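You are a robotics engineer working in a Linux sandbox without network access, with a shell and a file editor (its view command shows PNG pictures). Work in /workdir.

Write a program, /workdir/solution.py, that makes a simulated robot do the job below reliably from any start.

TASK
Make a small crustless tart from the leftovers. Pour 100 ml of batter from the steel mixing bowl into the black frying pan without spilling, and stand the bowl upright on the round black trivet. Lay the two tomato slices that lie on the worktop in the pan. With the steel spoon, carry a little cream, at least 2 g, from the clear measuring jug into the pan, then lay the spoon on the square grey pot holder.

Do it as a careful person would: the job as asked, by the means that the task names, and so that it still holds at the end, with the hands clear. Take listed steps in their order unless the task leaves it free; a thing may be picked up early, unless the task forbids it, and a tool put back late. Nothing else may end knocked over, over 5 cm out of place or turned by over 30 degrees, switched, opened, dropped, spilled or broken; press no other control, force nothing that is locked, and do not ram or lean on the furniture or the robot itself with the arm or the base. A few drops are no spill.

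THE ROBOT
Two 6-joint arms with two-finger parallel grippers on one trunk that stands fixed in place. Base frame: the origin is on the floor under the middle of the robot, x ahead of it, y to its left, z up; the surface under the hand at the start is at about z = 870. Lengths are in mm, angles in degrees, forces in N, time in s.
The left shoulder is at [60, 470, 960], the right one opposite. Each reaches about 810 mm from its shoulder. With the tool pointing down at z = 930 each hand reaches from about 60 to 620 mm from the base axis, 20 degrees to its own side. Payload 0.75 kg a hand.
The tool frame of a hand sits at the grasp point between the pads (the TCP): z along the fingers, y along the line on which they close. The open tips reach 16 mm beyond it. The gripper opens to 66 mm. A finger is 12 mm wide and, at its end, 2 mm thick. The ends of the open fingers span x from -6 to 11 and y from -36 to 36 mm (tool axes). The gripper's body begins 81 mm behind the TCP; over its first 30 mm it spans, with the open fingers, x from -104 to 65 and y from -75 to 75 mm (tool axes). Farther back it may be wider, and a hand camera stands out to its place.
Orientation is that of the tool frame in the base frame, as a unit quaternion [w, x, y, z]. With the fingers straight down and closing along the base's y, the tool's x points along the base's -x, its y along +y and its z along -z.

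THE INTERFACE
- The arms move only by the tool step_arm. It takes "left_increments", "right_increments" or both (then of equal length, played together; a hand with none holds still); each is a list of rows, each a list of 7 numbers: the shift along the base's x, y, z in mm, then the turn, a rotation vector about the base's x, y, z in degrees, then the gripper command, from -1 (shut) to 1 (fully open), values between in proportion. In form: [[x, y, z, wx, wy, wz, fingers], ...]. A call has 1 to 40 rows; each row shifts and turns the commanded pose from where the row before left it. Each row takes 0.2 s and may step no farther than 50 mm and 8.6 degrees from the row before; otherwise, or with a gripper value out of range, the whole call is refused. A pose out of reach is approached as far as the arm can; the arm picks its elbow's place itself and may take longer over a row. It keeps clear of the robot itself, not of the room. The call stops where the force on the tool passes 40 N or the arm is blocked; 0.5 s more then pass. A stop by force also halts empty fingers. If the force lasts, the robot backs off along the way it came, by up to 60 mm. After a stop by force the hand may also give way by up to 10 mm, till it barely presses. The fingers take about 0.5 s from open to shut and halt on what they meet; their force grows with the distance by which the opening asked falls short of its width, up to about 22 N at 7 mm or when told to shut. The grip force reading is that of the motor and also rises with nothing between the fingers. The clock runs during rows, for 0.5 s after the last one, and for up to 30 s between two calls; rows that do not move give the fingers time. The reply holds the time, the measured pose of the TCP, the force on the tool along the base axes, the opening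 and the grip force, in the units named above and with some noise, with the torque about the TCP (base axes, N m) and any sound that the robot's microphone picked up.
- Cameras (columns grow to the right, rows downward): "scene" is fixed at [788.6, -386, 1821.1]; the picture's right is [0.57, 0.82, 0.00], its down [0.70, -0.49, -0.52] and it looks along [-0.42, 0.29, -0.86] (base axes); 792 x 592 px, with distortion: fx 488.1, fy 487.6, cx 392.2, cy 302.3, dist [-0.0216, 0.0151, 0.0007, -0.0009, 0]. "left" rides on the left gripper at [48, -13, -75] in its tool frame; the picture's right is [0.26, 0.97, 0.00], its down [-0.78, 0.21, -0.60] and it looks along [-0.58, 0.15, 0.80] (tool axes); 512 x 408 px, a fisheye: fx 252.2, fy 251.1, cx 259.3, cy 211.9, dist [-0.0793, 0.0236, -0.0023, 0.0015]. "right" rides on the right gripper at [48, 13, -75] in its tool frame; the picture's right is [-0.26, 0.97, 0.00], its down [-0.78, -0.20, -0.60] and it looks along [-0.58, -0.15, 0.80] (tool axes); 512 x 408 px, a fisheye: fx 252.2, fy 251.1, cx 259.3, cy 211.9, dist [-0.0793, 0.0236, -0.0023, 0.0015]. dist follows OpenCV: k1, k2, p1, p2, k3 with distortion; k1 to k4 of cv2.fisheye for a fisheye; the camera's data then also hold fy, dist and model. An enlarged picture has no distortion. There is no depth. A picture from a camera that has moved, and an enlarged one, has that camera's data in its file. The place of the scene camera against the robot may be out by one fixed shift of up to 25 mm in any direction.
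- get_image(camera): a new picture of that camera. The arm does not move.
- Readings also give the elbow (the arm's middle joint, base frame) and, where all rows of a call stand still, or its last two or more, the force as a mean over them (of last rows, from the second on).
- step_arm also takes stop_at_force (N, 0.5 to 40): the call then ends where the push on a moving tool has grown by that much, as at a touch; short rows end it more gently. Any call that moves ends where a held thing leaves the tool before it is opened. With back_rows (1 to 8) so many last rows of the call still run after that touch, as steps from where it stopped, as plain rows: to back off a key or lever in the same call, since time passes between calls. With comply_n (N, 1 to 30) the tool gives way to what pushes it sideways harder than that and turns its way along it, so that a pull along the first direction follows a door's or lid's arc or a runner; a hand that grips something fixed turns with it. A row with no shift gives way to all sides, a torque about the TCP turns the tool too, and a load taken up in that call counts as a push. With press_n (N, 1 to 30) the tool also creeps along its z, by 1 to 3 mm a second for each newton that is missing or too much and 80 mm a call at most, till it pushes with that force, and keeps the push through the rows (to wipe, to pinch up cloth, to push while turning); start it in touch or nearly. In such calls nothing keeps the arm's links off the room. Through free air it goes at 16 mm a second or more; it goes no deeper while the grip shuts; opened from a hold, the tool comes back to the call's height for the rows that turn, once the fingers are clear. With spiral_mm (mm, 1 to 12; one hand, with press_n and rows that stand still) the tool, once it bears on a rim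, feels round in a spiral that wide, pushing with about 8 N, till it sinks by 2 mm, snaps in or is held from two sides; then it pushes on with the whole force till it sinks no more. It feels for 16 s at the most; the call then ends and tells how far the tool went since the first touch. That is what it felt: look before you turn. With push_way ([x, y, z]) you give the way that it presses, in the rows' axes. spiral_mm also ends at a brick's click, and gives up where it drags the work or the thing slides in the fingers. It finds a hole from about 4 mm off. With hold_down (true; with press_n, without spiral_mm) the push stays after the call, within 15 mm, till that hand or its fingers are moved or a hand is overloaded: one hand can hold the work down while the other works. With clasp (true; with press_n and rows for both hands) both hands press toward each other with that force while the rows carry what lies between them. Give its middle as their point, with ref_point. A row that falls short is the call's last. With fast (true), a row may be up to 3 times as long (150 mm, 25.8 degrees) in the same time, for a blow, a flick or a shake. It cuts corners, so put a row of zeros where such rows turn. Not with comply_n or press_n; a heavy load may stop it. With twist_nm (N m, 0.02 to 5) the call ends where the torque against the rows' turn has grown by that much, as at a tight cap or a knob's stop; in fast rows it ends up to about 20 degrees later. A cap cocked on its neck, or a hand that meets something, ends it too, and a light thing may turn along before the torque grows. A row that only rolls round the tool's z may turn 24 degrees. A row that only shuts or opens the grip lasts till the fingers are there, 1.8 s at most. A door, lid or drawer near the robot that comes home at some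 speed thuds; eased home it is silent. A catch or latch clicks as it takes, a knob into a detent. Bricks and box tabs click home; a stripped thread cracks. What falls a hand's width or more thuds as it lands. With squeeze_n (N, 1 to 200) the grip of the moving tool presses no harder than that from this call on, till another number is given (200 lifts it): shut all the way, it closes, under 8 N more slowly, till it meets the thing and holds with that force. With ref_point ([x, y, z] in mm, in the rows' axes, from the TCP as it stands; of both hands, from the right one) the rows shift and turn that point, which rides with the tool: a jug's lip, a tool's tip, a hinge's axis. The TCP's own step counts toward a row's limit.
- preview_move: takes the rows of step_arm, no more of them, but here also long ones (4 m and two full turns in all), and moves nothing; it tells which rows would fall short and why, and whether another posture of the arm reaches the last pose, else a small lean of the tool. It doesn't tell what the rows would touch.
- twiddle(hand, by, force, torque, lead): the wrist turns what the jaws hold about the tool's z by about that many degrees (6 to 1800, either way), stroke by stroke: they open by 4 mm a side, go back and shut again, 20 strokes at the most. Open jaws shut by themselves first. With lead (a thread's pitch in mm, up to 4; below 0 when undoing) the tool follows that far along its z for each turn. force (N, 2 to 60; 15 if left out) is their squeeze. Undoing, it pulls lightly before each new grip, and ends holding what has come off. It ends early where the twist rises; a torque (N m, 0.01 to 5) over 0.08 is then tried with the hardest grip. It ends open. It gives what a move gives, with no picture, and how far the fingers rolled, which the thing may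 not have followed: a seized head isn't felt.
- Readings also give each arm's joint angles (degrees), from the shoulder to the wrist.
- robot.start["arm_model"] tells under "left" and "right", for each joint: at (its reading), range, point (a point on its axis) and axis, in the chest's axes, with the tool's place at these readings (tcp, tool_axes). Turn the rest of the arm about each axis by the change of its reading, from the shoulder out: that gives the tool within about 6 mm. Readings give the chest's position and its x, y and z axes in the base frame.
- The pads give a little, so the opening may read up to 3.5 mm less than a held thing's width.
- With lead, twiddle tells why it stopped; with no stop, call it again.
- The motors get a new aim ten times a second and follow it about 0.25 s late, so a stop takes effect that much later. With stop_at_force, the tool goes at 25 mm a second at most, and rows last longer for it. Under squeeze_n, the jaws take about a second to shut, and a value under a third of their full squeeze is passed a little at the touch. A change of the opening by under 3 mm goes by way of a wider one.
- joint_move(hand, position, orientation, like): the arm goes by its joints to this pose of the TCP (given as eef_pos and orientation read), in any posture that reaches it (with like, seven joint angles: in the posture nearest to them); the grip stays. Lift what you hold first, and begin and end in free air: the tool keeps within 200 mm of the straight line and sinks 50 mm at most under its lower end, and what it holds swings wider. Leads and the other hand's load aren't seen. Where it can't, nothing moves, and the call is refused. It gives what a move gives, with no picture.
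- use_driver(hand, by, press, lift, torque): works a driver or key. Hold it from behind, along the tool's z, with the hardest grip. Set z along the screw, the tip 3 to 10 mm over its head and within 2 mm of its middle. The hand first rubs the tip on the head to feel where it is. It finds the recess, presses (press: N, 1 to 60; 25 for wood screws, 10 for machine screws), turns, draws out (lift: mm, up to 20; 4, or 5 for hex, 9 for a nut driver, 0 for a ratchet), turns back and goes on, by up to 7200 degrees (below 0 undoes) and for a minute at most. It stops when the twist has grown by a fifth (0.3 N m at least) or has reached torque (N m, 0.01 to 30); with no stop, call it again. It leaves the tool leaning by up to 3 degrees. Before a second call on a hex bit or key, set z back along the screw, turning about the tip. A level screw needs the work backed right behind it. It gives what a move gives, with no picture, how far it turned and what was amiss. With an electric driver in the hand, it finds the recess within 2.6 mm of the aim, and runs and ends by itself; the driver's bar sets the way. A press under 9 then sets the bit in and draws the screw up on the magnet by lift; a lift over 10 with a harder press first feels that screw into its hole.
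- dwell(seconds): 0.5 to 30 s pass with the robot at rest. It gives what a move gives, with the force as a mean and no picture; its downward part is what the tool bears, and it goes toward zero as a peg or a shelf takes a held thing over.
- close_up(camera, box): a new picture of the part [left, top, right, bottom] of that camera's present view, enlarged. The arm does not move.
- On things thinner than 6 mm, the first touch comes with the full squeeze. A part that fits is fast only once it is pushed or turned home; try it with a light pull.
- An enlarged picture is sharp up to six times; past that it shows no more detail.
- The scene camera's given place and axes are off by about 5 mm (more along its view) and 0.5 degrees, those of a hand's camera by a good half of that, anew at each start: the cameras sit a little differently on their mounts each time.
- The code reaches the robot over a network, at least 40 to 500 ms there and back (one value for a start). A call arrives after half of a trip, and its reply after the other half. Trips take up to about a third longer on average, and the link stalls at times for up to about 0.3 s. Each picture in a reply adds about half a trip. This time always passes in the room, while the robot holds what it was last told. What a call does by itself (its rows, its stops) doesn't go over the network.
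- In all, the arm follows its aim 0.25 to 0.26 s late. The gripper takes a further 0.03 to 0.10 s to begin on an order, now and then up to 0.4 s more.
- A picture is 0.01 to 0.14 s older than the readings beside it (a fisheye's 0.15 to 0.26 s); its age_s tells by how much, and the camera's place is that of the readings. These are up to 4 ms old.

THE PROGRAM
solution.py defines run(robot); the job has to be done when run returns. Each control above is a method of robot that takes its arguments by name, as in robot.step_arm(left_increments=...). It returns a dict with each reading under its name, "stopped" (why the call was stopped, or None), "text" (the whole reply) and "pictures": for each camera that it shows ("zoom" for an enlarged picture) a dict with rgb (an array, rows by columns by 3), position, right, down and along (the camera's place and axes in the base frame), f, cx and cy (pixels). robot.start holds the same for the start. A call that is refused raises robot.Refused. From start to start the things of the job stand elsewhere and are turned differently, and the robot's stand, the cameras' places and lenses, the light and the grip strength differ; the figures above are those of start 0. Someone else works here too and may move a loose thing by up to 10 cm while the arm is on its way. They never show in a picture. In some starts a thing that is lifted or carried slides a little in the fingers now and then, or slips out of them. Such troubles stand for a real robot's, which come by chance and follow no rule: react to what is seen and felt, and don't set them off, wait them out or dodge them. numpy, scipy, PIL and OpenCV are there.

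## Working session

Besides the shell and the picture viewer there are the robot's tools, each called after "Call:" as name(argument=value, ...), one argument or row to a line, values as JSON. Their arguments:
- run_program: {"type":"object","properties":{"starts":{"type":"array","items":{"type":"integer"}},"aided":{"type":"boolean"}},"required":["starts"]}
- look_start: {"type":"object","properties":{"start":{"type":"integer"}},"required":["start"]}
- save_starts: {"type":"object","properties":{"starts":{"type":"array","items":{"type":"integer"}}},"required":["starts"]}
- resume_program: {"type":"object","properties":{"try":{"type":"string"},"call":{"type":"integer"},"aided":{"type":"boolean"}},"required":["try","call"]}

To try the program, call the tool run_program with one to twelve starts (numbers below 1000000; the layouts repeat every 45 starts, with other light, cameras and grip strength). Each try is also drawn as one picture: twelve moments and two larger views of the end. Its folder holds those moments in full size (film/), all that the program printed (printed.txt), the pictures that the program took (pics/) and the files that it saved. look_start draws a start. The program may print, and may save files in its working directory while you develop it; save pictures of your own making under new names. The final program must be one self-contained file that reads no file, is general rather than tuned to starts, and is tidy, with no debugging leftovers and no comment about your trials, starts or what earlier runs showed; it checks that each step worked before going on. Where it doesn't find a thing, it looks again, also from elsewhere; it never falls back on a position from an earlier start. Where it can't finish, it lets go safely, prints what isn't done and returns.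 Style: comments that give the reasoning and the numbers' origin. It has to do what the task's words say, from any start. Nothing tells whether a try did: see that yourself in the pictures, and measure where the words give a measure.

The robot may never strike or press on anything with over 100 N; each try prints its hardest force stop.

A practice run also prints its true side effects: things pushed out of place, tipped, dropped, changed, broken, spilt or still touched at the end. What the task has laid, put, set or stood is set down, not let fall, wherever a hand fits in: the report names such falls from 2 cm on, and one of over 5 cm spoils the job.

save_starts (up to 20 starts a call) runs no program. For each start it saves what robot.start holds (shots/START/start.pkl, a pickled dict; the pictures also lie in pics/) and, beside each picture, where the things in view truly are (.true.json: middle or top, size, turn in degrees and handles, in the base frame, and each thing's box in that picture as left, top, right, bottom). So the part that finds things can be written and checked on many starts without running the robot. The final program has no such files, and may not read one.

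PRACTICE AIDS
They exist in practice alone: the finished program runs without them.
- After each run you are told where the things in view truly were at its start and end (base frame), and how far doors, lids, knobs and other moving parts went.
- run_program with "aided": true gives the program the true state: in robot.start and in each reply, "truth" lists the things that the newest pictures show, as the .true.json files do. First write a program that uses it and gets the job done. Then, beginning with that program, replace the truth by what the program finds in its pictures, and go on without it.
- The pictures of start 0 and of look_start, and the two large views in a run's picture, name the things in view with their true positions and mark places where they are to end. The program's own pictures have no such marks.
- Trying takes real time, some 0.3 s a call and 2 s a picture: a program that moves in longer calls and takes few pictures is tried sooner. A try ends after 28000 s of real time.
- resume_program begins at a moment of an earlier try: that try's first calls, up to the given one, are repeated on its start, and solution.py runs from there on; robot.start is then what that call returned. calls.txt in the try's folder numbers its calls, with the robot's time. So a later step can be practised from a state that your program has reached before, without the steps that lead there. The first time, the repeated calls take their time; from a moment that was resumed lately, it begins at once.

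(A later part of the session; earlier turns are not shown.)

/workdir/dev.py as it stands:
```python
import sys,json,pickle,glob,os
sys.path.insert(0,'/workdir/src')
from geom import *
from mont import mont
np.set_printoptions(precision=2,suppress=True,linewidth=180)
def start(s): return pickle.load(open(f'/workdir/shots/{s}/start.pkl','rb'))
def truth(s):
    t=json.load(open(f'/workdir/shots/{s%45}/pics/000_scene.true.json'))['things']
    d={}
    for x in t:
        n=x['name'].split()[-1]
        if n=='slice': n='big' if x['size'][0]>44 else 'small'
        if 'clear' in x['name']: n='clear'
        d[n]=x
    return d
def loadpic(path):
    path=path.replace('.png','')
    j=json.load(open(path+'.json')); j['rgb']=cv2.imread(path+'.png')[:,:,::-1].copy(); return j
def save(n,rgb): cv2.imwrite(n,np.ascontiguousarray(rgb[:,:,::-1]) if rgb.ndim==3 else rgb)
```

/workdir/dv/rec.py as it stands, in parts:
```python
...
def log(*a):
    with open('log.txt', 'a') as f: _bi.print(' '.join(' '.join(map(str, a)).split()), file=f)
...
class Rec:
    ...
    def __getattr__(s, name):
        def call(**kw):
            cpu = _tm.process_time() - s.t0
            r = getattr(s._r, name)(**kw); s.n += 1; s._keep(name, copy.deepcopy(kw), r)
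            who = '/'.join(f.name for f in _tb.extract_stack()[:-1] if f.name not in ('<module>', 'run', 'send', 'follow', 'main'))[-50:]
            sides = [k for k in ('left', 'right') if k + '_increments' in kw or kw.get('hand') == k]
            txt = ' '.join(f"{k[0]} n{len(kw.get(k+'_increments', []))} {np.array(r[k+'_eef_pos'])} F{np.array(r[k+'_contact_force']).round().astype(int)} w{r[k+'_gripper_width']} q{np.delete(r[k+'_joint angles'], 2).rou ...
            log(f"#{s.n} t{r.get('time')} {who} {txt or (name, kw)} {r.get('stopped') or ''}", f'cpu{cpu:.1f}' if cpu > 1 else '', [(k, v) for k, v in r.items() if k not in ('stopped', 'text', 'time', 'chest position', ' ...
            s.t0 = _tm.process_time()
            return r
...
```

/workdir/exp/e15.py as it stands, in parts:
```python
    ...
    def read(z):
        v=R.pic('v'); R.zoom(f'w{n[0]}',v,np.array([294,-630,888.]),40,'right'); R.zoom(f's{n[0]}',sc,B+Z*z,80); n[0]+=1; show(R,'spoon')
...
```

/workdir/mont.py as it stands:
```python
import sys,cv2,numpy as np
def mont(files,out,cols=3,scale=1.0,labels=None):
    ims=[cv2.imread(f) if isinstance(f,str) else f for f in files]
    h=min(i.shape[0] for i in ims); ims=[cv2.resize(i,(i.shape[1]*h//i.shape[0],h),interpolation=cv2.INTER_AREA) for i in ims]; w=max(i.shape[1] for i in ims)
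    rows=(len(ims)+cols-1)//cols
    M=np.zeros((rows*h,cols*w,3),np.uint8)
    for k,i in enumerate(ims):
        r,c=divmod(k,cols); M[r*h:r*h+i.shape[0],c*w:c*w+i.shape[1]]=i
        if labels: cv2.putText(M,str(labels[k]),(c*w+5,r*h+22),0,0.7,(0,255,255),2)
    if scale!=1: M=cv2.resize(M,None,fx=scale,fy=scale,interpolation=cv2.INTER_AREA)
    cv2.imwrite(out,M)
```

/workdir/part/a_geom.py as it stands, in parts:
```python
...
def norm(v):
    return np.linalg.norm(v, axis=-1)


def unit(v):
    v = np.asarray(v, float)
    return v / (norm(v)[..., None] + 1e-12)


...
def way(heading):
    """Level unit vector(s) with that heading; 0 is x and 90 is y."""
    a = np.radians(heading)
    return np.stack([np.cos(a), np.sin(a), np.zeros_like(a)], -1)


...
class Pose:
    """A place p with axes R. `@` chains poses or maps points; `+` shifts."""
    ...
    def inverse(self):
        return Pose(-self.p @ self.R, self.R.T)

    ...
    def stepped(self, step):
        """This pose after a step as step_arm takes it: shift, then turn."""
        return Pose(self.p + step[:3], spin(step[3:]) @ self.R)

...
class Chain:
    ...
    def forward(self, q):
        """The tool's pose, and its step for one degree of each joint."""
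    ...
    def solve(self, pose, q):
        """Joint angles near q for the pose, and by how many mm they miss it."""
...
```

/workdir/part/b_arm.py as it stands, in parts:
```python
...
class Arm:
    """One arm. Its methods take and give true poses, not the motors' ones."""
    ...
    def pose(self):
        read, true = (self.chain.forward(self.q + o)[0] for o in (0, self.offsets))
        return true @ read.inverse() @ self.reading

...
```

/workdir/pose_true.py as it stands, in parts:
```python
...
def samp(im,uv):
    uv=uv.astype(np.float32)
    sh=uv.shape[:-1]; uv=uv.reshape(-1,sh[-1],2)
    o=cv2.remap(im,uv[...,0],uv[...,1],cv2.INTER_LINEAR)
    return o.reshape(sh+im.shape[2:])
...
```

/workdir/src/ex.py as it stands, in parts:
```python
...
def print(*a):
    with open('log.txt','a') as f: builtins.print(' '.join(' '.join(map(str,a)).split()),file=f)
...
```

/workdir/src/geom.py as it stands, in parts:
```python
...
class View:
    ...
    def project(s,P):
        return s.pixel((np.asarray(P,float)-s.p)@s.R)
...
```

```bash
cd /workdir; ls -d runs/04[1-9]*; cut -c1-150 runs/041_start0/log.txt | head -70; grep -il "stop\|block" runs/041*/log.txt
```

```text
runs/041_start0
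runs/041_start12
runs/041_start14
runs/041_start19
runs/041_start2
runs/041_start23
runs/041_start24
runs/041_start3
runs/041_start30
runs/041_start36
runs/041_start40
runs/041_start8
#1 t3.1 _run_module_as_main/_run_code/<lambda>/swing r n12 [ 59.3 -219.6 1123.5] F[2 9 8] w66.1 q[ 89 -25 103 1 93 0]
#2 t6.0 _run_module_as_main/_run_code/<lambda>/swing l n12 [ 60. 219.1 1121.7] F[ 1 -11 8] w66.1 q[ 89 -25 103 1 93 0]
#3 tNone _run_module_as_main/_run_code ('get_image', {'camera': 'scene'}) [('taken', '')]
#4 t8.4 _run_module_as_main/_run_code/swing r n8 [ 338.1 -191.4 1132.9] F[-9 -8 -8] w3.6 q[44 -2 79 1 88 -1]
#5 t9.2 _run_module_as_main/_run_code r n1 [ 339.4 -191.5 1133.2] F[-8 -6 -6] w3.6 q[44 -2 79 1 88 -1]
#6 tNone _run_module_as_main/_run_code ('get_image', {'camera': 'right'}) [('taken', '')]
#7 t11.4 _run_module_as_main/_run_code/swing r n8 [ 453.6 -79.6 1088.8] F[-14 -15 -9] w3.6 q[ 44 26 51 1 80 -60]
#8 t12.2 _run_module_as_main/_run_code r n1 [ 454. -78.9 1089. ] F[-14 -13 -8] w3.6 q[ 44 26 51 1 80 -61]
#9 tNone _run_module_as_main/_run_code ('get_image', {'camera': 'right'}) [('taken', '')]
#10 t16.5 _run_module_as_main/_run_code/swing r n18 [ 444.4 -87.7 1073.1] F[19 17 8] w3.6 q[45 26 53 0 83 60]
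#11 t17.2 _run_module_as_main/_run_code r n1 [ 444.1 -87.6 1073.1] F[18 17 8] w3.6 q[45 26 53 0 83 60]
#12 tNone _run_module_as_main/_run_code ('get_image', {'camera': 'right'}) [('taken', '')]
#13 t19.7 _run_module_as_main/_run_code/swing r n9 [ 206.5 -61.1 1112.8] F[ 3 17 4] w3.6 q[ 84 9 74 -32 90 46]
#14 t20.4 _run_module_as_main/_run_code r n1 [ 206.3 -61.6 1112.9] F[ 2 16 5] w3.6 q[ 84 9 75 -32 91 46]
#15 tNone _run_module_as_main/_run_code ('get_image', {'camera': 'right'}) [('taken', '')]
#16 t22.7 _run_module_as_main/_run_code/swing r n8 [ 314.1 -255.9 1199.1] F[ 7 6 11] w3.6 q[ 39 -23 92 1 77 -1]
#17 t23.4 _run_module_as_main/_run_code r n1 [ 314.4 -256.7 1199.3] F[ 9 6 11] w3.6 q[ 39 -23 92 2 76 -1]
#18 tNone _run_module_as_main/_run_code ('get_image', {'camera': 'right'}) [('taken', '')]
#19 t25.4 _run_module_as_main/_run_code/swing r n6 [ 451.9 -328.6 1120.7] F[-15 0 -10] w3.6 q[ 5 9 73 32 97 -43]
#20 t26.1 _run_module_as_main/_run_code r n1 [ 452.2 -328.9 1121. ] F[-14 -1 -9] w3.6 q[ 5 9 73 33 97 -43]
#21 tNone _run_module_as_main/_run_code ('get_image', {'camera': 'right'}) [('taken', '')]
#22 t28.6 _run_module_as_main/_run_code/swing r n9 [ 334.2 -397.9 1130. ] F[12 2 6] w3.6 q[ 14 -13 90 1 103 -1]
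#23 t29.3 _run_module_as_main/_run_code r n1 [ 333.2 -398.4 1129.7] F[9 2 2] w3.6 q[ 14 -13 90 1 103 -1]
#24 tNone _run_module_as_main/_run_code ('get_image', {'camera': 'right'}) [('taken', '')]
#25 t30.6 _run_module_as_main/_run_code/swing r n3 [ 374.6 -325.2 1097.5] F[ 2 -1 6] w65.8 q[24 -9 94 1 85 29]
#26 t31.3 _run_module_as_main/_run_code r n1 [ 374.8 -324.1 1096.6] F[ 2 -1 7] w65.8 q[24 -9 94 1 85 29]
#27 tNone _run_module_as_main/_run_code ('get_image', {'camera': 'right'}) [('taken', '')]
#28 t33.8 _run_module_as_main/_run_code/swing r n9 [ 259.3 -129.3 1062.2] F[ -7 -12 -7] w65.8 q[59 4 85 1 86 0]
#29 t34.5 _run_module_as_main/_run_code r n1 [ 258.8 -128.5 1062.3] F[ -6 -11 -6] w65.8 q[59 4 85 1 86 -1]
#30 tNone _run_module_as_main/_run_code ('get_image', {'camera': 'right'}) [('taken', '')]
#31 t37.1 _run_module_as_main/_run_code/swing r n9 [ 507.6 -211.9 1100.2] F[-19 -8 -10] w65.8 q[ 23 22 55 18 87 -78]
#32 t37.9 _run_module_as_main/_run_code r n1 [ 507.9 -212.2 1100.4] F[-14 -5 -7] w65.8 q[ 23 22 55 18 87 -78]
#33 tNone _run_module_as_main/_run_code ('get_image', {'camera': 'right'}) [('taken', '')]
#34 t40.9 _run_module_as_main/_run_code/swing r n12 [ 502.8 -73.2 1056.9] F[-14 -13 -6] w65.8 q[42 30 52 1 69 -1]
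#35 t41.7 _run_module_as_main/_run_code r n1 [ 502.8 -72.8 1056.9] F[-14 -13 -5] w65.8 q[42 30 52 1 69 -1]
#36 tNone _run_module_as_main/_run_code ('get_image', {'camera': 'right'}) [('taken', '')]
#37 t44.1 _run_module_as_main/_run_code/swing r n9 [ 198.7 -90. 1146.5] F[ 5 12 5] w3.1 q[69 -9 88 2 72 -1]
#38 t47.4 _run_module_as_main/_run_code/swing r n0 [ 180.2 20.7 1102.7] F[3 1 6] w3.1 q[ 95 6 108 82 -55 -156]
#39 t48.1 _run_module_as_main/_run_code r n1 [ 180.5 20.5 1101.8] F[2 1 5] w3.1 q[ 95 6 108 82 -55 -156]
#40 tNone _run_module_as_main/_run_code ('get_image', {'camera': 'right'}) [('taken', '')]
#41 t52.6 _run_module_as_main/_run_code/swing r n19 [ 384. -228.7 1069.8] F[13 4 -1] w3.1 q[ 9 -2 125 -88 -72 -31]
#42 t53.3 _run_module_as_main/_run_code r n1 [ 383.7 -229.1 1068.9] F[12 4 -3] w3.1 q[ 9 -2 125 -88 -72 -31]
#43 tNone _run_module_as_main/_run_code ('get_image', {'camera': 'right'}) [('taken', '')]
#44 t55.0 _run_module_as_main/_run_code/swing r n5 [ 418.8 -62.9 1052.5] F[-10 -9 -1] w3.1 q[ 34 13 100 -98 -45 -11]
#45 t55.7 _run_module_as_main/_run_code r n1 [ 419.2 -62.1 1052.9] F[-11 -8 0] w3.1 q[ 34 13 100 -98 -45 -11]
#46 tNone _run_module_as_main/_run_code ('get_image', {'camera': 'right'}) [('taken', '')]
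#47 t57.6 _run_module_as_main/_run_code/swing r n6 [ 383. -197.1 1068.1] F[12 6 2] w3.1 q[ 22 -4 107 -131 -60 11]
#48 t58.3 _run_module_as_main/_run_code r n1 [ 382.9 -198.6 1067.4] F[11 6 0] w3.1 q[ 22 -5 107 -131 -60 12]
#49 tNone _run_module_as_main/_run_code ('get_image', {'camera': 'right'}) [('taken', '')]
#50 t61.7 _run_module_as_main/_run_code/swing r n0 [ 199.2 -90.8 1133.7] F[ 0 1 -9] w3.1 q[70 -8 90 0 71 0]
#51 t63.5 _run_module_as_main/_run_code/<lambda>/swing r n6 [ 61.2 -215.8 1115.4] F[ 1 10 7] w3.1 q[ 90 -25 104 0 91 0]
#52 t65.8 _run_module_as_main/_run_code/swing l n8 [ 339.1 191. 1133. ] F[-11 10 -10] w3.1 q[44 -2 79 1 88 -1]
#53 t66.6 _run_module_as_main/_run_code l n1 [ 340. 191. 1133.7] F[-10 10 -10] w3.1 q[44 -1 79 1 88 -1]
#54 tNone _run_module_as_main/_run_code ('get_image', {'camera': 'left'}) [('taken', '')]
#55 t69.0 _run_module_as_main/_run_code/swing l n8 [ 454.6 77.2 1088.9] F[-17 17 -11] w3.1 q[ 44 26 50 1 80 -61]
#56 t69.8 _run_module_as_main/_run_code l n1 [ 454.8 76.4 1089. ] F[-15 14 -9] w3.1 q[ 44 26 50 1 80 -61]
#57 tNone _run_module_as_main/_run_code ('get_image', {'camera': 'left'}) [('taken', '')]
#58 t74.1 _run_module_as_main/_run_code/swing l n18 [ 445.2 87.5 1071.8] F[ 12 -11 2] w3.1 q[45 26 53 0 83 59]
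#59 t74.8 _run_module_as_main/_run_code l n1 [ 445.1 87.7 1071.9] F[ 17 -15 7] w3.1 q[45 26 53 0 83 60]
#60 tNone _run_module_as_main/_run_code ('get_image', {'camera': 'left'}) [('taken', '')]
#61 t77.3 _run_module_as_main/_run_code/swing l n9 [ 206.9 61.5 1110.5] F[ 3 -18 6] w3.1 q[ 84 9 75 -32 90 46]
#62 t78.0 _run_module_as_main/_run_code l n1 [ 206.7 61.9 1110.5] F[ 3 -18 6] w3.1 q[ 84 9 75 -32 90 46]
#63 tNone _run_module_as_main/_run_code ('get_image', {'camera': 'left'}) [('taken', '')]
#64 t80.3 _run_module_as_main/_run_code/swing l n8 [ 315.3 256.1 1198.4] F[ 9 -8 11] w3.1 q[ 39 -22 92 1 76 -1]
#65 t81.0 _run_module_as_main/_run_code l n1 [ 315.4 256.6 1198.4] F[ 7 -8 9] w3.1 q[ 39 -23 92 2 76 -1]
#66 tNone _run_module_as_main/_run_code ('get_image', {'camera': 'left'}) [('taken', '')]
#67 t82.9 _run_module_as_main/_run_code/swing l n6 [ 451.4 329.1 1120.7] F[-17 1 -11] w3.1 q[ 5 9 73 32 97 -43]
#68 t83.6 _run_module_as_main/_run_code l n1 [ 451.9 329.3 1120.9] F[-17 1 -10] w3.1 q[ 5 9 73 32 97 -43]
#69 tNone _run_module_as_main/_run_code ('get_image', {'camera': 'left'}) [('taken', '')]
#70 t86.1 _run_module_as_main/_run_code/swing l n9 [ 335.6 399.5 1129.5] F[15 -2 6] w3.1 q[ 13 -12 90 1 103 -1]
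```

```bash
cd /workdir && sed -i "s/('<module>', 'run', 'send', 'follow', 'main')/('<module>', 'run', 'send', 'follow', 'main', '_run_module_as_main', '_run_code', 'run_path', '_run_module_code')/; s/'truth', 'pictures') and/'truth', 'pictures', 'taken') and/" dv/rec.py && cat > d2.py <<'EOF'
import pickle,glob,json,os,sys,time
import numpy as np, cv2
from mont import mont
np.set_printoptions(precision=1,suppress=True,linewidth=200)
for _f in sorted(glob.glob('/workdir/part/*.py')): exec(compile(open(_f).read(),_f,'exec'))
def start(s): return pickle.load(open(f'/workdir/shots/{s}/start.pkl','rb'))
def TT(t):
    d={}
    for x in t:
        n=x['name'].split()[-1]
        if n=='slice': n='big' if x['size'][0]>44 else 'small'
        if 'clear' in x['name']: n='clear'
        d[n]=x
    return d
def places(T):
    o={}
    for k,x in T.items():
        if k not in ('bowl','pan','trivet','big','small','spoon','jug','holder'): continue
        c=np.array(x['centre'][:2]); w=way(x['yaw'])[:2]
        if k=='pan': c=c-88*w
        if k=='jug': c=c-15*w
        o[k]=np.r_[c,x['yaw']]
    return o
def truth(s): return places(TT(json.load(open(f'/workdir/shots/{s%45}/pics/000_scene.true.json'))['things']))
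def rec(d):
    out=[]
    with open(f'/workdir/runs/{d}/rec.pkl','rb') as f:
        while True:
            try: out.append(pickle.load(f))
            except EOFError: return out
def dec(p): return {**p,'rgb':cv2.imdecode(p['rgb'],1)}
def pics(d):
    """list of (call no, camera, picture, readings)"""
    rd={}; o=[]
    for i,(n,kw,r) in enumerate(rec(d)):
        rd={**rd,**r}
        if n in('get_image','close_up'): o.append((i,kw['camera'],dec(list(r['pictures'].values())[0]),rd))
    return o
def bgr(im): return np.ascontiguousarray(im[:,:,::-1])
EOF
python -c "
from d2 import *
P=pics('041_start19')
mont([bgr(p['rgb']) for i,c,p,r in P if c!='scene'],'v/a.png',7,0.55,[f'{c[0]}{k}' for k,(i,c,p,r) in enumerate(P) if c!='scene'])
S=[2,12,14,19,36,40]
mont([bgr(pics(f'041_start{s}')[0][2]['rgb']) for s in S],'v/b.png',3,0.8,S)
"
```

```text
(no output)
```

View /workdir/v/a.png

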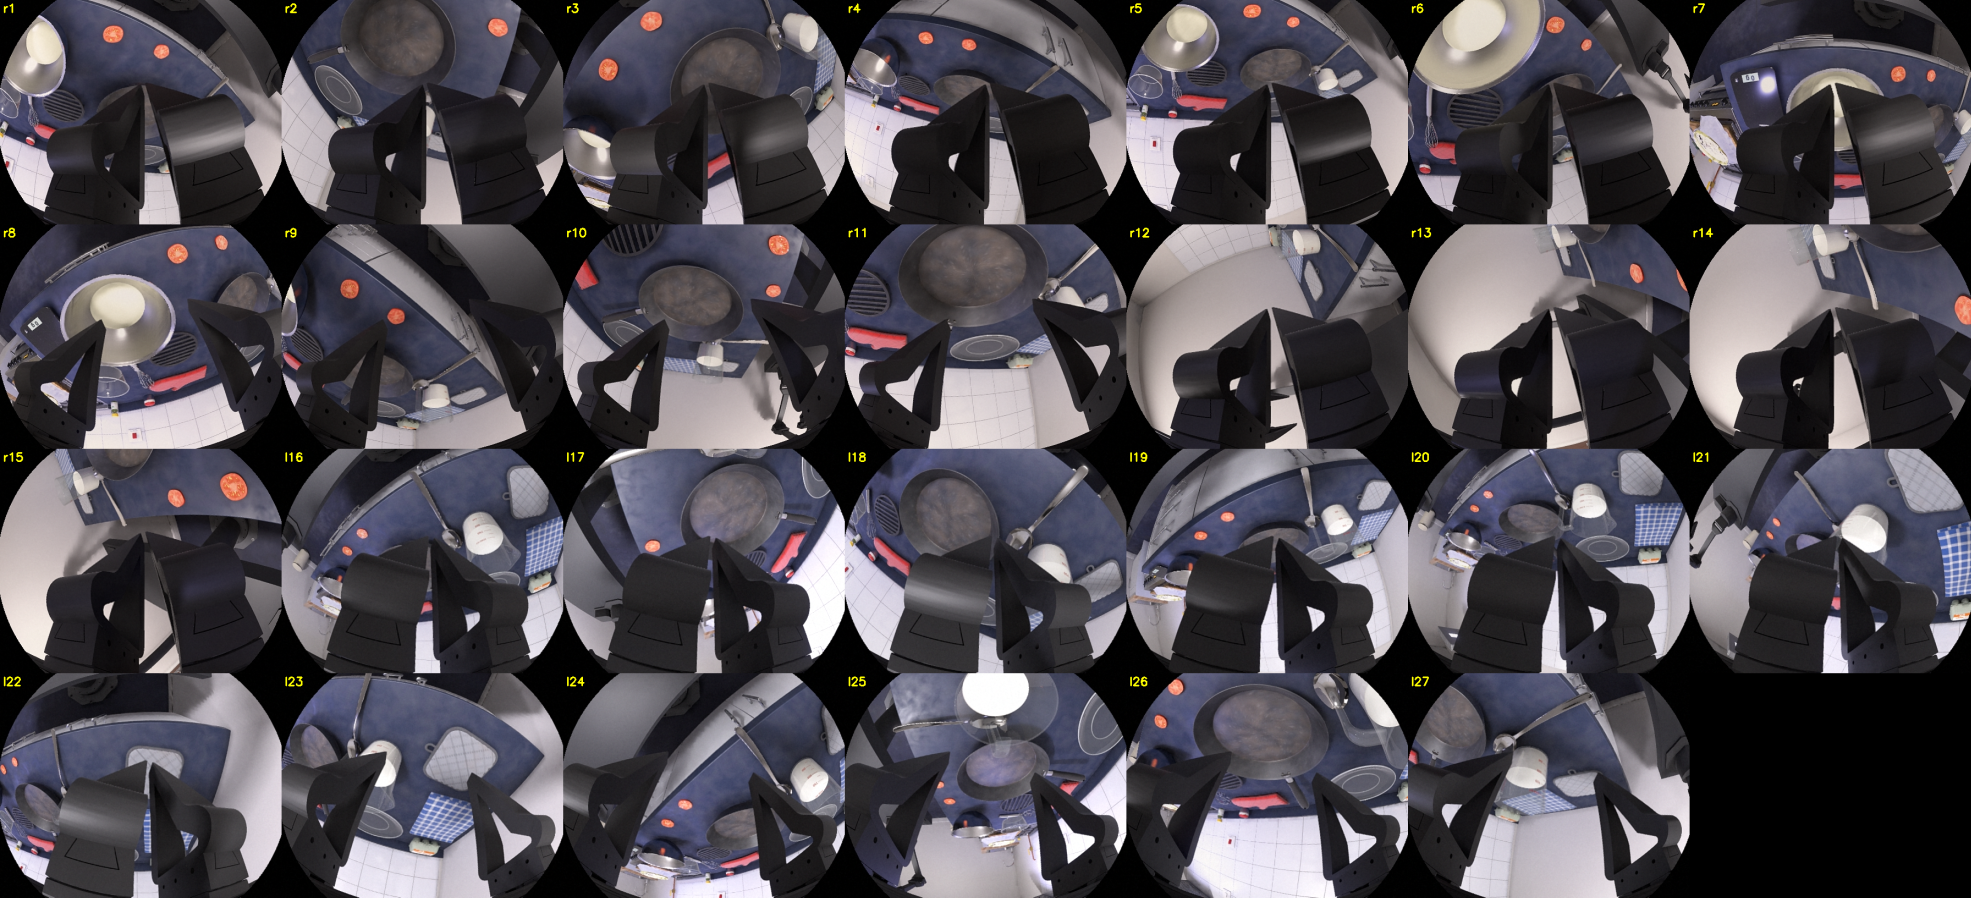

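View /workdir/v/b.png

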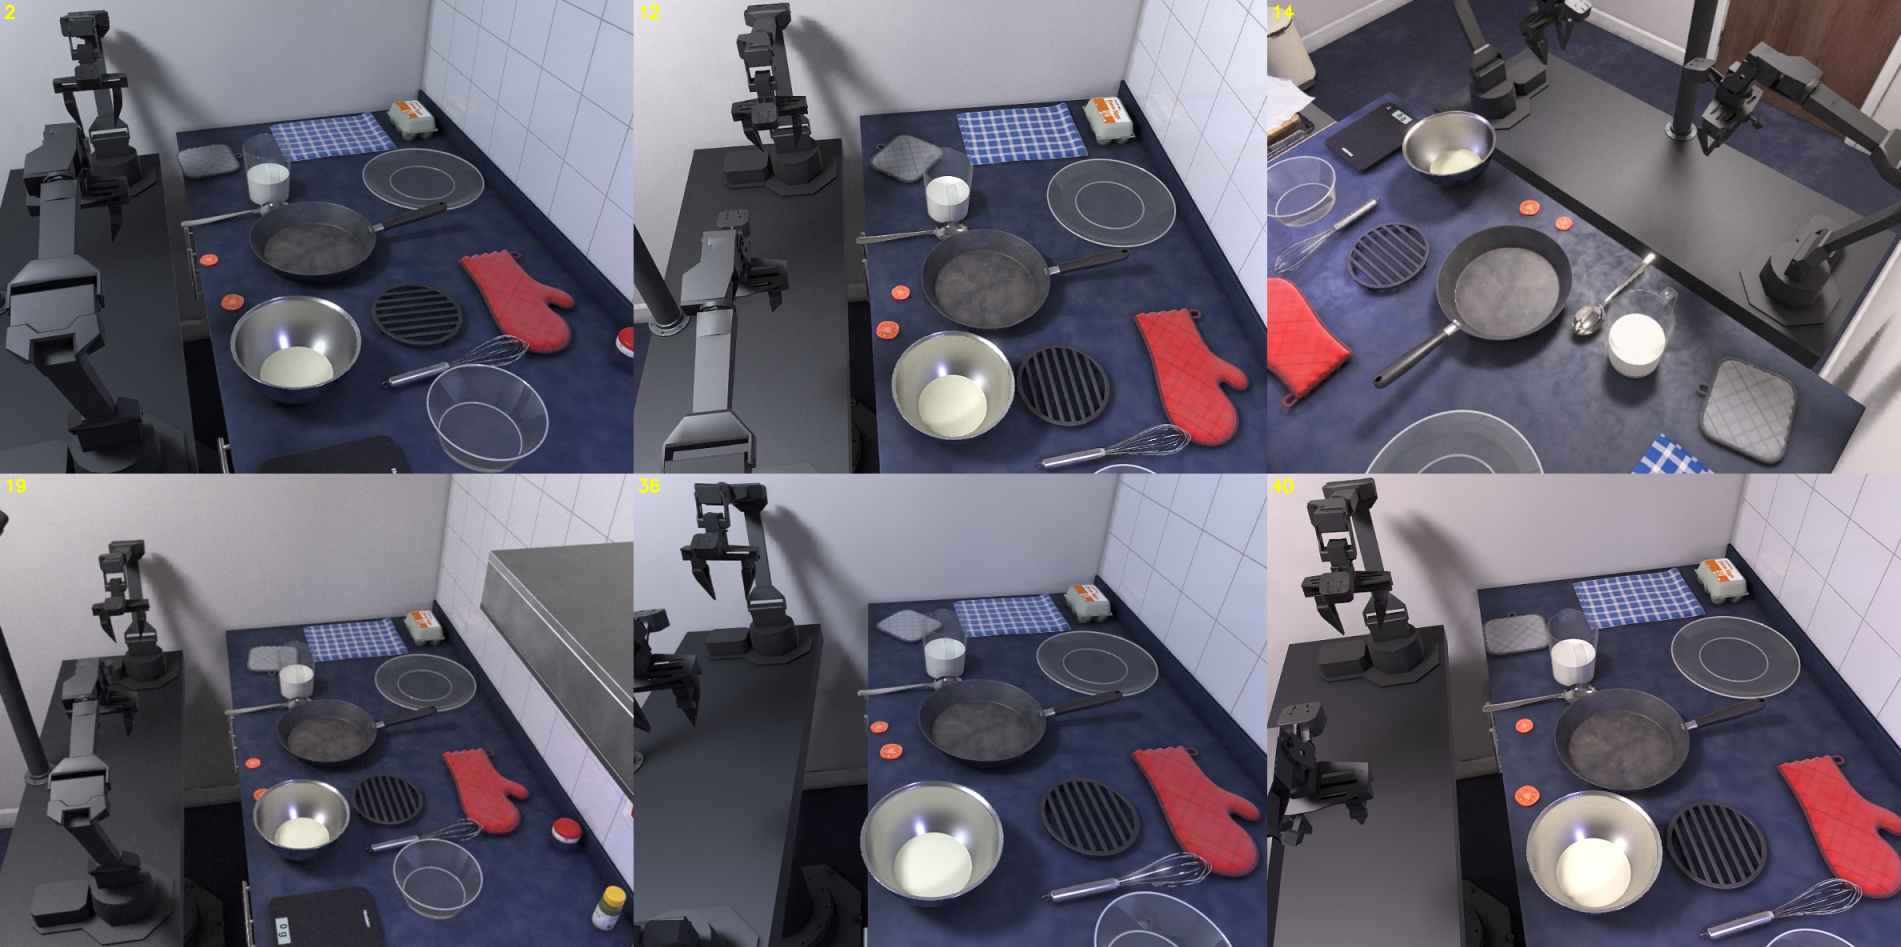

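```bash
cd /workdir && cat > t1.py <<'EOF'
from dev import View
import d2
from d2 import np,cv2,start,truth,way
from pose_true import samp
rng=np.random.default_rng(0)
def disc(r0,r1,n=300):
    return way(rng.uniform(0,360,n))*np.sqrt(rng.uniform(r0**2,r1**2,n))[:,None]
S=dict(bowl=('bowl',0,105,975),panw=('pan',120,137,920),panf=('pan',0,80,876),trivet=('trivet',0,85,887),big=('big',0,20,874),jug=('jug',0,45,938),holder=('holder',0,60,880),out=('big',35,45,870))
O={k:[] for k in S}; ref=[]
for s in range(60):
    v=View(start(s)['pictures']['scene']); T=truth(s)
    l=np.log(cv2.GaussianBlur(v.rgb.astype(np.float32),(0,0),0.8)+20); f=np.dstack([l.mean(2),l[...,0]-l[...,2],l[...,0]-l[...,1]]).astype(np.float32)
    g=np.stack(np.meshgrid(np.arange(-50,50,2),np.arange(-50,50,2),[0]),-1).reshape(-1,1,3)
    sc=sum(samp(f,v.project(g+np.r_[T[k][:2],874]+disc(0,20,40)))[...,1].mean(1) for k in('big','small')); sh=g[sc.argmax(),0]
    P=np.stack([rng.uniform(350,900,2000),rng.uniform(-600,600,2000),np.full(2000,870)],1); w=samp(f,v.project(P)[None])[0]; w=w[w[:,0]>0]
    r=np.median(w[w[:,1]<np.percentile(w[:,1],50)],0); ref.append(r)
    for k,(n,r0,r1,z) in S.items():
        a=samp(f,v.project(np.r_[T[n][:2],z]+sh+disc(r0,r1))[None])[0]-r; O[k].append(np.percentile(a,[10,50,90],axis=0))
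np.set_printoptions(precision=2)
print('ref',np.min(ref,0),np.median(ref,0),np.max(ref,0))
for k in O:
    a=np.array(O[k]); print(k,*[f'| {n} p10 {np.median(a[:,0,i]):.2f} med {np.percentile(a[:,1,i],[0,50,100])} p90 {np.median(a[:,2,i]):.2f}' for i,n in enumerate(('L','RB','RG'))])
EOF
python t1.py
```

```text
ref [ 4.24 -0.39 -0.1 ] [ 4.44 -0.29 -0.05] [ 4.74 -0.13  0.06]
bowl | L p10 0.43 med [0.39 0.64 0.87] p90 0.97 | RB p10 0.28 med [0.28 0.37 0.41] p90 0.40 | RG p10 0.05 med [0.06 0.06 0.07] p90 0.07
panw | L p10 -0.31 med [-0.33 -0.09  0.13] p90 0.10 | RB p10 0.16 med [0.19 0.22 0.28] p90 0.31 | RG p10 0.05 med [0.05 0.06 0.07] p90 0.09
panf | L p10 -0.04 med [-0.07  0.13  0.35] p90 0.29 | RB p10 0.26 med [0.26 0.3  0.32] p90 0.33 | RG p10 0.07 med [0.07 0.09 0.1 ] p90 0.10
trivet | L p10 -0.44 med [-0.39 -0.15  0.04] p90 0.14 | RB p10 0.06 med [0.07 0.13 0.16] p90 0.20 | RG p10 0.02 med [0.03 0.04 0.05] p90 0.06
big | L p10 0.63 med [0.56 0.69 0.87] p90 0.80 | RB p10 0.87 med [0.76 1.02 1.14] p90 1.11 | RG p10 0.43 med [0.34 0.54 0.63] p90 0.61
jug | L p10 0.76 med [0.67 0.86 1.01] p90 0.93 | RB p10 0.28 med [0.27 0.3  0.33] p90 0.31 | RG p10 0.04 med [0.02 0.05 0.06] p90 0.06
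holder | L p10 0.38 med [-0.36  0.51  0.71] p90 0.66 | RB p10 0.21 med [0.19 0.22 0.26] p90 0.24 | RG p10 0.03 med [0.03 0.04 0.05] p90 0.05
out | L p10 0.19 med [0.13 0.29 0.45] p90 0.38 | RB p10 0.04 med [-0.01  0.06  0.13] p90 0.10 | RG p10 0.01 med [-0.    0.02  0.04] p90 0.04
```

```bash
cd /workdir && cat > part/c_view.py <<'EOF'


# ---------------------------------------------------------------------------
# Pictures
# ---------------------------------------------------------------------------

TABLE = 870.0
LIGHT, WARM, RED = range(3)  # the tones: brightness, red over blue, red over green
# Corners round one finger in tool axes, y counted from its pad.
FINGER = np.array([[-8, -2, 18], [8, -2, 18], [-8, 4, 18], [8, 4, 18], [24, 34, -42],
                   [-20, 34, -42], [34, 40, -50], [30, -2, -60], [-30, -2, -60],
                   [34, 44, -80], [-40, 44, -80], [-45, -8, -80]], float)


def sample(image, pixels):
    """The image's values at an array of pixels; 0 outside it."""
    grid = pixels.astype(np.float32).reshape(-1, pixels.shape[-2], 2)
    values = cv2.remap(image, grid, None, cv2.INTER_LINEAR)
    return values.reshape(pixels.shape[:-1] + image.shape[2:])


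def ramp(value, zero, one):
    return np.clip((value - zero) / (one - zero), 0, 1)


class View:
    """A picture and its camera. `given` is the camera as read, `camera` as it is."""

    def __init__(self, picture, arm=None):
        R = np.column_stack([picture[k] for k in ("right", "down", "along")])
        self.given = Pose(picture["position"], Rotation.from_matrix(R).as_matrix())
        self.camera = self.given
        self.focal = np.array([picture["f"], picture.get("fy", picture["f"])])
        self.centre = np.array([picture["cx"], picture["cy"]])
        self.fisheye = picture.get("model") == "fisheye"
        self.dist = picture.get("dist", np.zeros(5))
        # In logarithms, exposure and colour cast are mere offsets.
        rgb = np.log(cv2.GaussianBlur(picture["rgb"].astype(np.float32), (0, 0), 0.8) + 15)
        self.tones = np.dstack([rgb.mean(2), rgb[..., 0] - rgb[..., 2], rgb[..., 0] - rgb[..., 1]])
        self.clear = np.zeros(rgb.shape[:2], np.float32)
        self.clear[2:-2, 2:-2] = 1
        if self.fisheye:  # the lens's image circle
            rows, columns = np.indices(self.clear.shape)
            self.clear[norm(np.dstack([columns, rows]) - self.centre) > 0.99 * self.focal[0]] = 0
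        self.arm = arm
        if arm:
            self.q, self.tool = arm.q, arm.reading
            for side in (1, -1):
                self.hide(self.tool @ ((FINGER + Y * arm.width / 2) * [1, side, 1]))

    def hide(self, corners):
        """Leaves out the part of the picture that a convex body covers."""
        points = np.linspace(corners[:, None], corners[None], 6).reshape(-1, 3)
        pixels = np.clip(self.project(points), -1e4, 1e4).astype(np.int32)
        cv2.fillConvexPoly(self.clear, cv2.convexHull(pixels), 0)

    def project(self, points):
        x, y, z = np.moveaxis(self.camera.inverse() @ points, -1, 0)
        k = self.dist
        if self.fisheye:
            r = np.hypot(x, y) + 1e-9
            t = np.arctan2(r, z)
            gain = t / r * np.polyval([*k[3::-1], 1], t * t)
            u, v = x * gain, y * gain
        else:
            x, y = x / np.maximum(z, 1), y / np.maximum(z, 1)
            r2 = x * x + y * y
            gain = np.polyval([k[4], k[1], k[0], 1], r2)
            u = x * gain + 2 * k[2] * x * y + k[3] * (r2 + 2 * x * x)
            v = y * gain + 2 * k[3] * x * y + k[2] * (r2 + 2 * y * y)
        return np.stack([u, v], -1) * self.focal + self.centre

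    def trace(self, points, outward, contrast, reach):
        """Looks for the edge within `reach` pixels of each outline point.

        Returns the points that have one, how many pixels farther out it lies, and how
        many pixels each point goes outward for a millimetre along x, y and z.
        """
        pixels = self.project(points)
        slopes = np.stack([self.project(points + e) - pixels for e in np.eye(3)], 1)
        along = np.einsum("ni,nij->nj", np.cross(Z, outward), slopes)
        across = unit(along[:, ::-1] * [1, -1])
        across *= np.sign(np.einsum("ni,nij,nj->n", outward, slopes, across))[:, None]
        steps = np.arange(-reach - 1, reach + 1.1, 0.25)
        line = pixels[:, None] + across[:, None] * steps[:, None]
        tones = np.mean([sample(self.tones, line + s * unit(along)[:, None]) for s in (-2, 0, 2)], 0)
        fall = tones[:, :-8] - tones[:, 8:]  # over two pixels
        # From afar only the thing's own contrast counts; close by, the sharpest edge.
        strength = fall @ contrast if reach > 4 else norm(fall * [1, 2, 0])
        best = strength.argmax(1)
        found = (strength.max(1) > 0.06) & (best > 0) & (best < fall.shape[1] - 1)
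        found &= sample(self.clear, line).min(1) > 0.99
        return points[found], steps[best + 4][found], np.einsum("nij,nj->ni", slopes, across)[found]
EOF
cat > part/d_things.py <<'EOF'


class Thing:
    def __init__(self, name, outline, top, foot, contrast):
        self.name, self.outline, self.top, self.foot = name, outline, top, foot
        self.contrast = np.array(contrast)
        self.outward = unit(np.cross(np.roll(outline, -1, 0) - np.roll(outline, 1, 0), Z))
        self.pose = None

    def silhouette(self, view):
        points, outward = self.pose @ self.outline, self.outward @ self.pose.R.T
        near = ((view.camera.p - points) * outward).sum(1) > 0
        return points + Z * np.where(near, self.foot, self.top)[:, None], outward


def circle(radius):
    return radius * way(np.linspace(0, 360, max(24, int(0.7 * radius)), endpoint=False))


def things():
    return dict(bowl=Thing("bowl", circle(110.3), 105, 105, (0.5, 0.5, 0)),
                pan=Thing("pan", circle(140), 50, 50, (-0.3, 1, 0)),
                trivet=Thing("trivet", circle(90), 17, 17, (0, 1, 0)),
                big=Thing("big", circle(24), 5, 1, (0, 0, 1)),
                small=Thing("small", circle(20), 5, 1, (0, 0, 1)),
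                jug=Thing("jug", circle(53), 68, 6, (0.5, 0, 0)))


def correct(view, scene_error):
    """Puts the view's camera where it truly is; returns that pose's slopes."""
    arm = view.arm
    if arm is None:
        view.camera = view.given.stepped(scene_error)
        return np.eye(6)
    tool, slopes = arm.chain.forward(view.q + arm.offsets)
    tool = tool @ arm.chain.forward(view.q)[0].inverse() @ view.tool
    view.camera = tool @ (view.tool.inverse() @ view.given).stepped(arm.mount)
    slopes[:3] += np.radians(np.cross(slopes[3:].T, view.camera.p - tool.p)).T
    return np.hstack([slopes, np.kron(np.eye(2), tool.R)])


def calibrate(views, arms, items, scene_error, jit=(1.0, 0.2), place=50, reaches=(32, 32, 24, 16, 12, 8, 6, 4, 3, 3)):
    spread = np.concatenate([[15] * 3 + [0.5] * 3]
                            + [[1.5, 1.5, 1.5, 3, 3, 3] + [2] * 3 + [0.3] * 3] * len(arms)
                            + [[place, place]] * len(items) + [np.repeat(jit, 3)] * len(views))
    state = np.zeros(len(spread))
    first_item = 6 + 12 * len(arms); first_view = first_item + 2 * len(items)
    found_at = [item.pose for item in items]
    for reach in reaches:
        rows, misses, tags = [], [], []
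        for v, view in enumerate(views):
            slopes = np.zeros((6, len(state)))
            own = correct(view, scene_error)
            at = 6 + 12 * arms.index(view.arm) if view.arm else 0
            slopes[:, at:at + own.shape[1]] = own
            at = first_view + 6 * v
            slopes[:, at:at + 6] = np.eye(6)
            view.camera = view.camera.stepped(state[at:at + 6])
            for i, item in enumerate(items):
                points, miss, gain = view.trace(*item.silhouette(view), item.contrast, reach if view.arm else min(reach, 4))
                row = -np.hstack([gain, np.radians(np.cross(points - view.camera.p, gain))]) @ slopes
                row[:, first_item + 2 * i:first_item + 2 * i + 2] = gain[:, :2]
                rows.append(row); misses.append(miss); tags += [(v, i)] * len(miss)
        A, miss = np.vstack(rows), np.concatenate(misses)
        change, noise = np.zeros_like(state), reach / 4
        for _ in range(10):
            weight = 1 / (noise ** 2 + (miss - A @ change) ** 2)
            change = np.linalg.solve((A.T * weight) @ A + np.diag(spread ** -2.0), (A.T * weight) @ miss - state / spread ** 2)
        state += change
        scene_error[:] = state[:6]
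        for a, arm in enumerate(arms):
            arm.offsets, arm.mount = state[6 + 12 * a:18 + 12 * a].reshape(2, 6).copy()
        for i, item in enumerate(items):
            item.pose = found_at[i] + np.r_[state[first_item + 2 * i:first_item + 2 * i + 2], 0]
    return miss - A @ change, np.array(tags), state[first_view:].reshape(-1, 6)
EOF
cat > t2.py <<'EOF'
from d2 import *
def setup(s,use=None):
    P=pics(f'041_start{s}'); rd=dict(P[0][3]); A={k:Arm(None,rd,k) for k in('right','left')}; V=[]
    for i,c,p,r in P[:28]:
        rd.update(r); V.append(View(p,A.get(c))); V[-1].rgb=p['rgb']
    return V,A
def fake(V,s):
    T=truth(s); I=things(); v=V[0]
    g=np.stack(np.meshgrid(np.arange(-50,50,2),np.arange(-50,50,2),[0]),-1).reshape(-1,1,3)
    sc=sum(sample(v.tones,v.project(g+np.r_[T[k][:2],874]+np.r_[circle(19),circle(10)]))[...,2].mean(1) for k in('big','small')); sh=g[sc.argmax(),0]
    for k,t in I.items(): t.pose=Pose(np.r_[T[k][:2],870]+sh)
    return I,T
def draw(v,I):
    im=bgr(v.rgb)
    for t in I.values():
        if t.pose is None: continue
        for u in v.project(t.silhouette(v)[0]):
            if abs(u).max()<2000: cv2.circle(im,(int(u[0]*16),int(u[1]*16)),12,(0,255,0),-1,8,4)
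    return im
SS=[0,2,12,14,19,23,30,36,40,8,24]
if __name__=='__main__':
  for s in SS:
    V,A=setup(s); I,T=fake(V,s); e=np.zeros(6); U=[V[k] for k in (0,2,3,5,8,10,11,17,18,20,23,25,26)]; t0=time.time()
    m,tags,jit=calibrate(U,list(A.values()),list(I.values()),e)
    print(s,round(time.time()-t0,1),len(m),np.median(abs(m)).round(2),'scene',e,*[f'\n   {k} {a.offsets} {a.mount}' for k,a in A.items()],'\n  ',*[f'{k}{t.pose.p[:2]-T[k][:2]}' for k,t in I.items()])
    if s==19: mont([draw(v,I) for v in U[1:]],'v/a.png',4,0.95)
EOF
python t2.py
```

```text
0 0.8 1673 0.27 scene [ 7.2 12.6  0.1 -0.5 -0.   0.2] 
   right [-1.8 -0.4  0.6  5.1 -1.4 -1. ] [-0.2 -1.3 -0.7 -0.3 -0.1  0. ] 
   left [-0.9  0.8 -1.1  0.6  1.5 -0.6] [-0.2  2.5 -0.2  0.1  0.  -0. ] 
   bowl[5.2 2.9] pan[6.2 3.2] trivet[4.7 2.3] big[4.  2.4] small[4.  2.4] jug[5.7 3. ]
2 0.8 1643 0.26 scene [ 11.8  -4.  -14.8   0.   -0.3  -0.1] 
   right [-0.   0.3 -0.6 -0.1 -0.1 -2. ] [-4.1 -1.1  1.  -0.2  0.  -0. ] 
   left [-0.2  0.2 -1.1 -0.3  1.   2.3] [-1.4 -2.7 -0.5 -0.1  0.2  0. ] 
   bowl[ 5.2 -1. ] pan[ 5.3 -0.8] trivet[ 4.8 -1. ] big[ 4.7 -1.6] small[ 3.8 -1. ] jug[ 5.2 -1.1]
12 0.7 1619 0.26 scene [ 9.1 10.8 -1.  -0.1 -0.1  0.4] 
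   right [ 0.4 -0.2 -0.1  1.4 -1.8 -3.4] [ 0.5 -0.9  0.9 -0.  -0.2 -0. ] 
   left [-0.5  0.6 -0.8 -1.4  2.8  2. ] [-1.1  4.6 -0.4  0.1  0.  -0.1] 
   bowl[3.7 6. ] pan[0.4 6.3] trivet[2.9 7.7] big[0.4 4. ] small[-1.5  4.3] jug[-2.2  5.8]
14 0.7 1643 0.28 scene [10.3 -1.1 -3.7  0.5 -0.2 -0.2] 
   right [ 0.2  0.2 -0.9  0.2  0.8 -4.8] [ 2.3 -0.5 -1.1  0.  -0.  -0. ] 
   left [ 0.2  0.4 -0.6 -1.8  0.8 -2.7] [-1.4  0.8 -0.3 -0.2  0.2  0. ] 
   bowl[1.6 3.2] pan[3.1 3.7] trivet[1.7 2.9] big[1.7 3.3] small[1.5 3.3] jug[2.4 4.6]
19 0.7 1906 0.28 scene [  4.8  12.  -20.   -0.1  -0.    0.2] 
   right [ 0.8 -0.  -0.  -1.6 -1.2 -0. ] [-2.9 -1.3  0.   0.  -0.1  0. ] 
   left [ 0.7  0.9 -2.  -2.5  0.8 -1.1] [ 1.4 -2.7 -1.1 -0.  -0.2  0.1] 
   bowl[5.7 3. ] pan[5.5 3.5] trivet[4.6 2.8] big[4.7 3. ] small[4.6 2.6] jug[6.3 3.5]
23 0.7 1654 0.26 scene [-3.1  0.5 -1.5  0.1  0.2  0.3] 
   right [-0.2 -0.1 -0.7  0.9 -0.9  0.3] [ 1.1 -0.3 -1.2  0.1 -0.1  0. ] 
   left [-0.5  0.4 -0.7 -0.  -0.1  3.3] [ 3.2  0.4 -1.3 -0.1 -0.1 -0.1] 
   bowl[4.1 3.8] pan[5.5 3.7] trivet[3.8 3.3] big[4.  3.4] small[3.6 3.1] jug[6.3 4.7]
30 0.7 1747 0.27 scene [-3.1  6.4 -6.7 -0.1 -0.3  0.4] 
   right [-1.4 -0.3  0.1  5.1 -2.4  0.1] [ 0.4  0.3 -1.8 -0.  -0.1  0. ] 
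   left [-1.2  0.4 -1.1  0.8  1.1 -1.2] [ 1.8  1.2 -1.6 -0.1  0.1 -0. ] 
   bowl[8.2 4.4] pan[7.3 5.2] trivet[7.6 5.1] big[5.5 3.3] small[5.  3.2] jug[5.5 4.3]
36 0.8 1917 0.26 scene [  0.7  -6.7 -12.8  -0.1  -0.1   0.1] 
   right [ 1.2 -0.   0.  -3.1 -0.4 -0.5] [-1.5 -0.6 -0.5  0.1  0.  -0. ] 
   left [-1.1  0.3 -1.5  2.9  1.7 -0.3] [ 1.3 -0.4 -1.4 -0.  -0.3  0. ] 
   bowl[ 0.6 -1.1] pan[ 0.2 -1.1] trivet[-0.1 -0.9] big[-0.6 -1.8] small[-0.7 -2.2] jug[ 0.8 -0.9]
40 0.8 1865 0.26 scene [ 9.7 -9.7 -2.4 -0.2 -0.1  0.5] 
   right [ 0.5 -0.5  0.2 -0.2 -1.7 -0.5] [ 0.1 -1.8 -1.1 -0.3 -0.   0. ] 
   left [-1.   0.1 -0.5  1.5  1.2 -0.6] [ 0.1  0.1 -0.3  0.1  0.1  0. ] 
   bowl[4.  2.1] pan[3.6 2.6] trivet[4.1 3. ] big[3.  1.1] small[1.7 1.1] jug[2.4 2.2]
8 0.8 1706 0.28 scene [10.1  8.7 -6.7  0.1 -0.4  0.2] 
   right [-0.5  0.1 -0.2  0.6 -0.9 -0.9] [-4.2 -2.6 -0.8 -0.1 -0.1  0. ] 
   left [-1.5 -0.   0.8  3.2 -1.5  1.1] [-2.6  3.7  1.5  0.   0.2 -0.1] 
   bowl[ 7.1 -1.1] pan[6.8 0.1] trivet[ 6.6 -0. ] big[ 5.  -1.3] small[ 4.8 -1. ] jug[ 5.5 -0.3]
24 0.8 1931 0.32 scene [-16.4  -1.9  -2.1   0.3  -0.3   0.1] 
   right [-0.4 -0.5  0.7  1.8 -1.2 -1.9] [-0.   2.6 -0.   0.1  0.1 -0.1] 
   left [ 2.1  0.7 -1.4 -5.7 -0.   0.3] [ 1.2  1.2 -0.4 -0.3 -0.3 -0. ] 
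   bowl[0.1 4. ] pan[1.6 3.8] trivet[-0.5  3.1] big[0.3 3.2] small[1.  3.1] jug[2.8 3.4]
```

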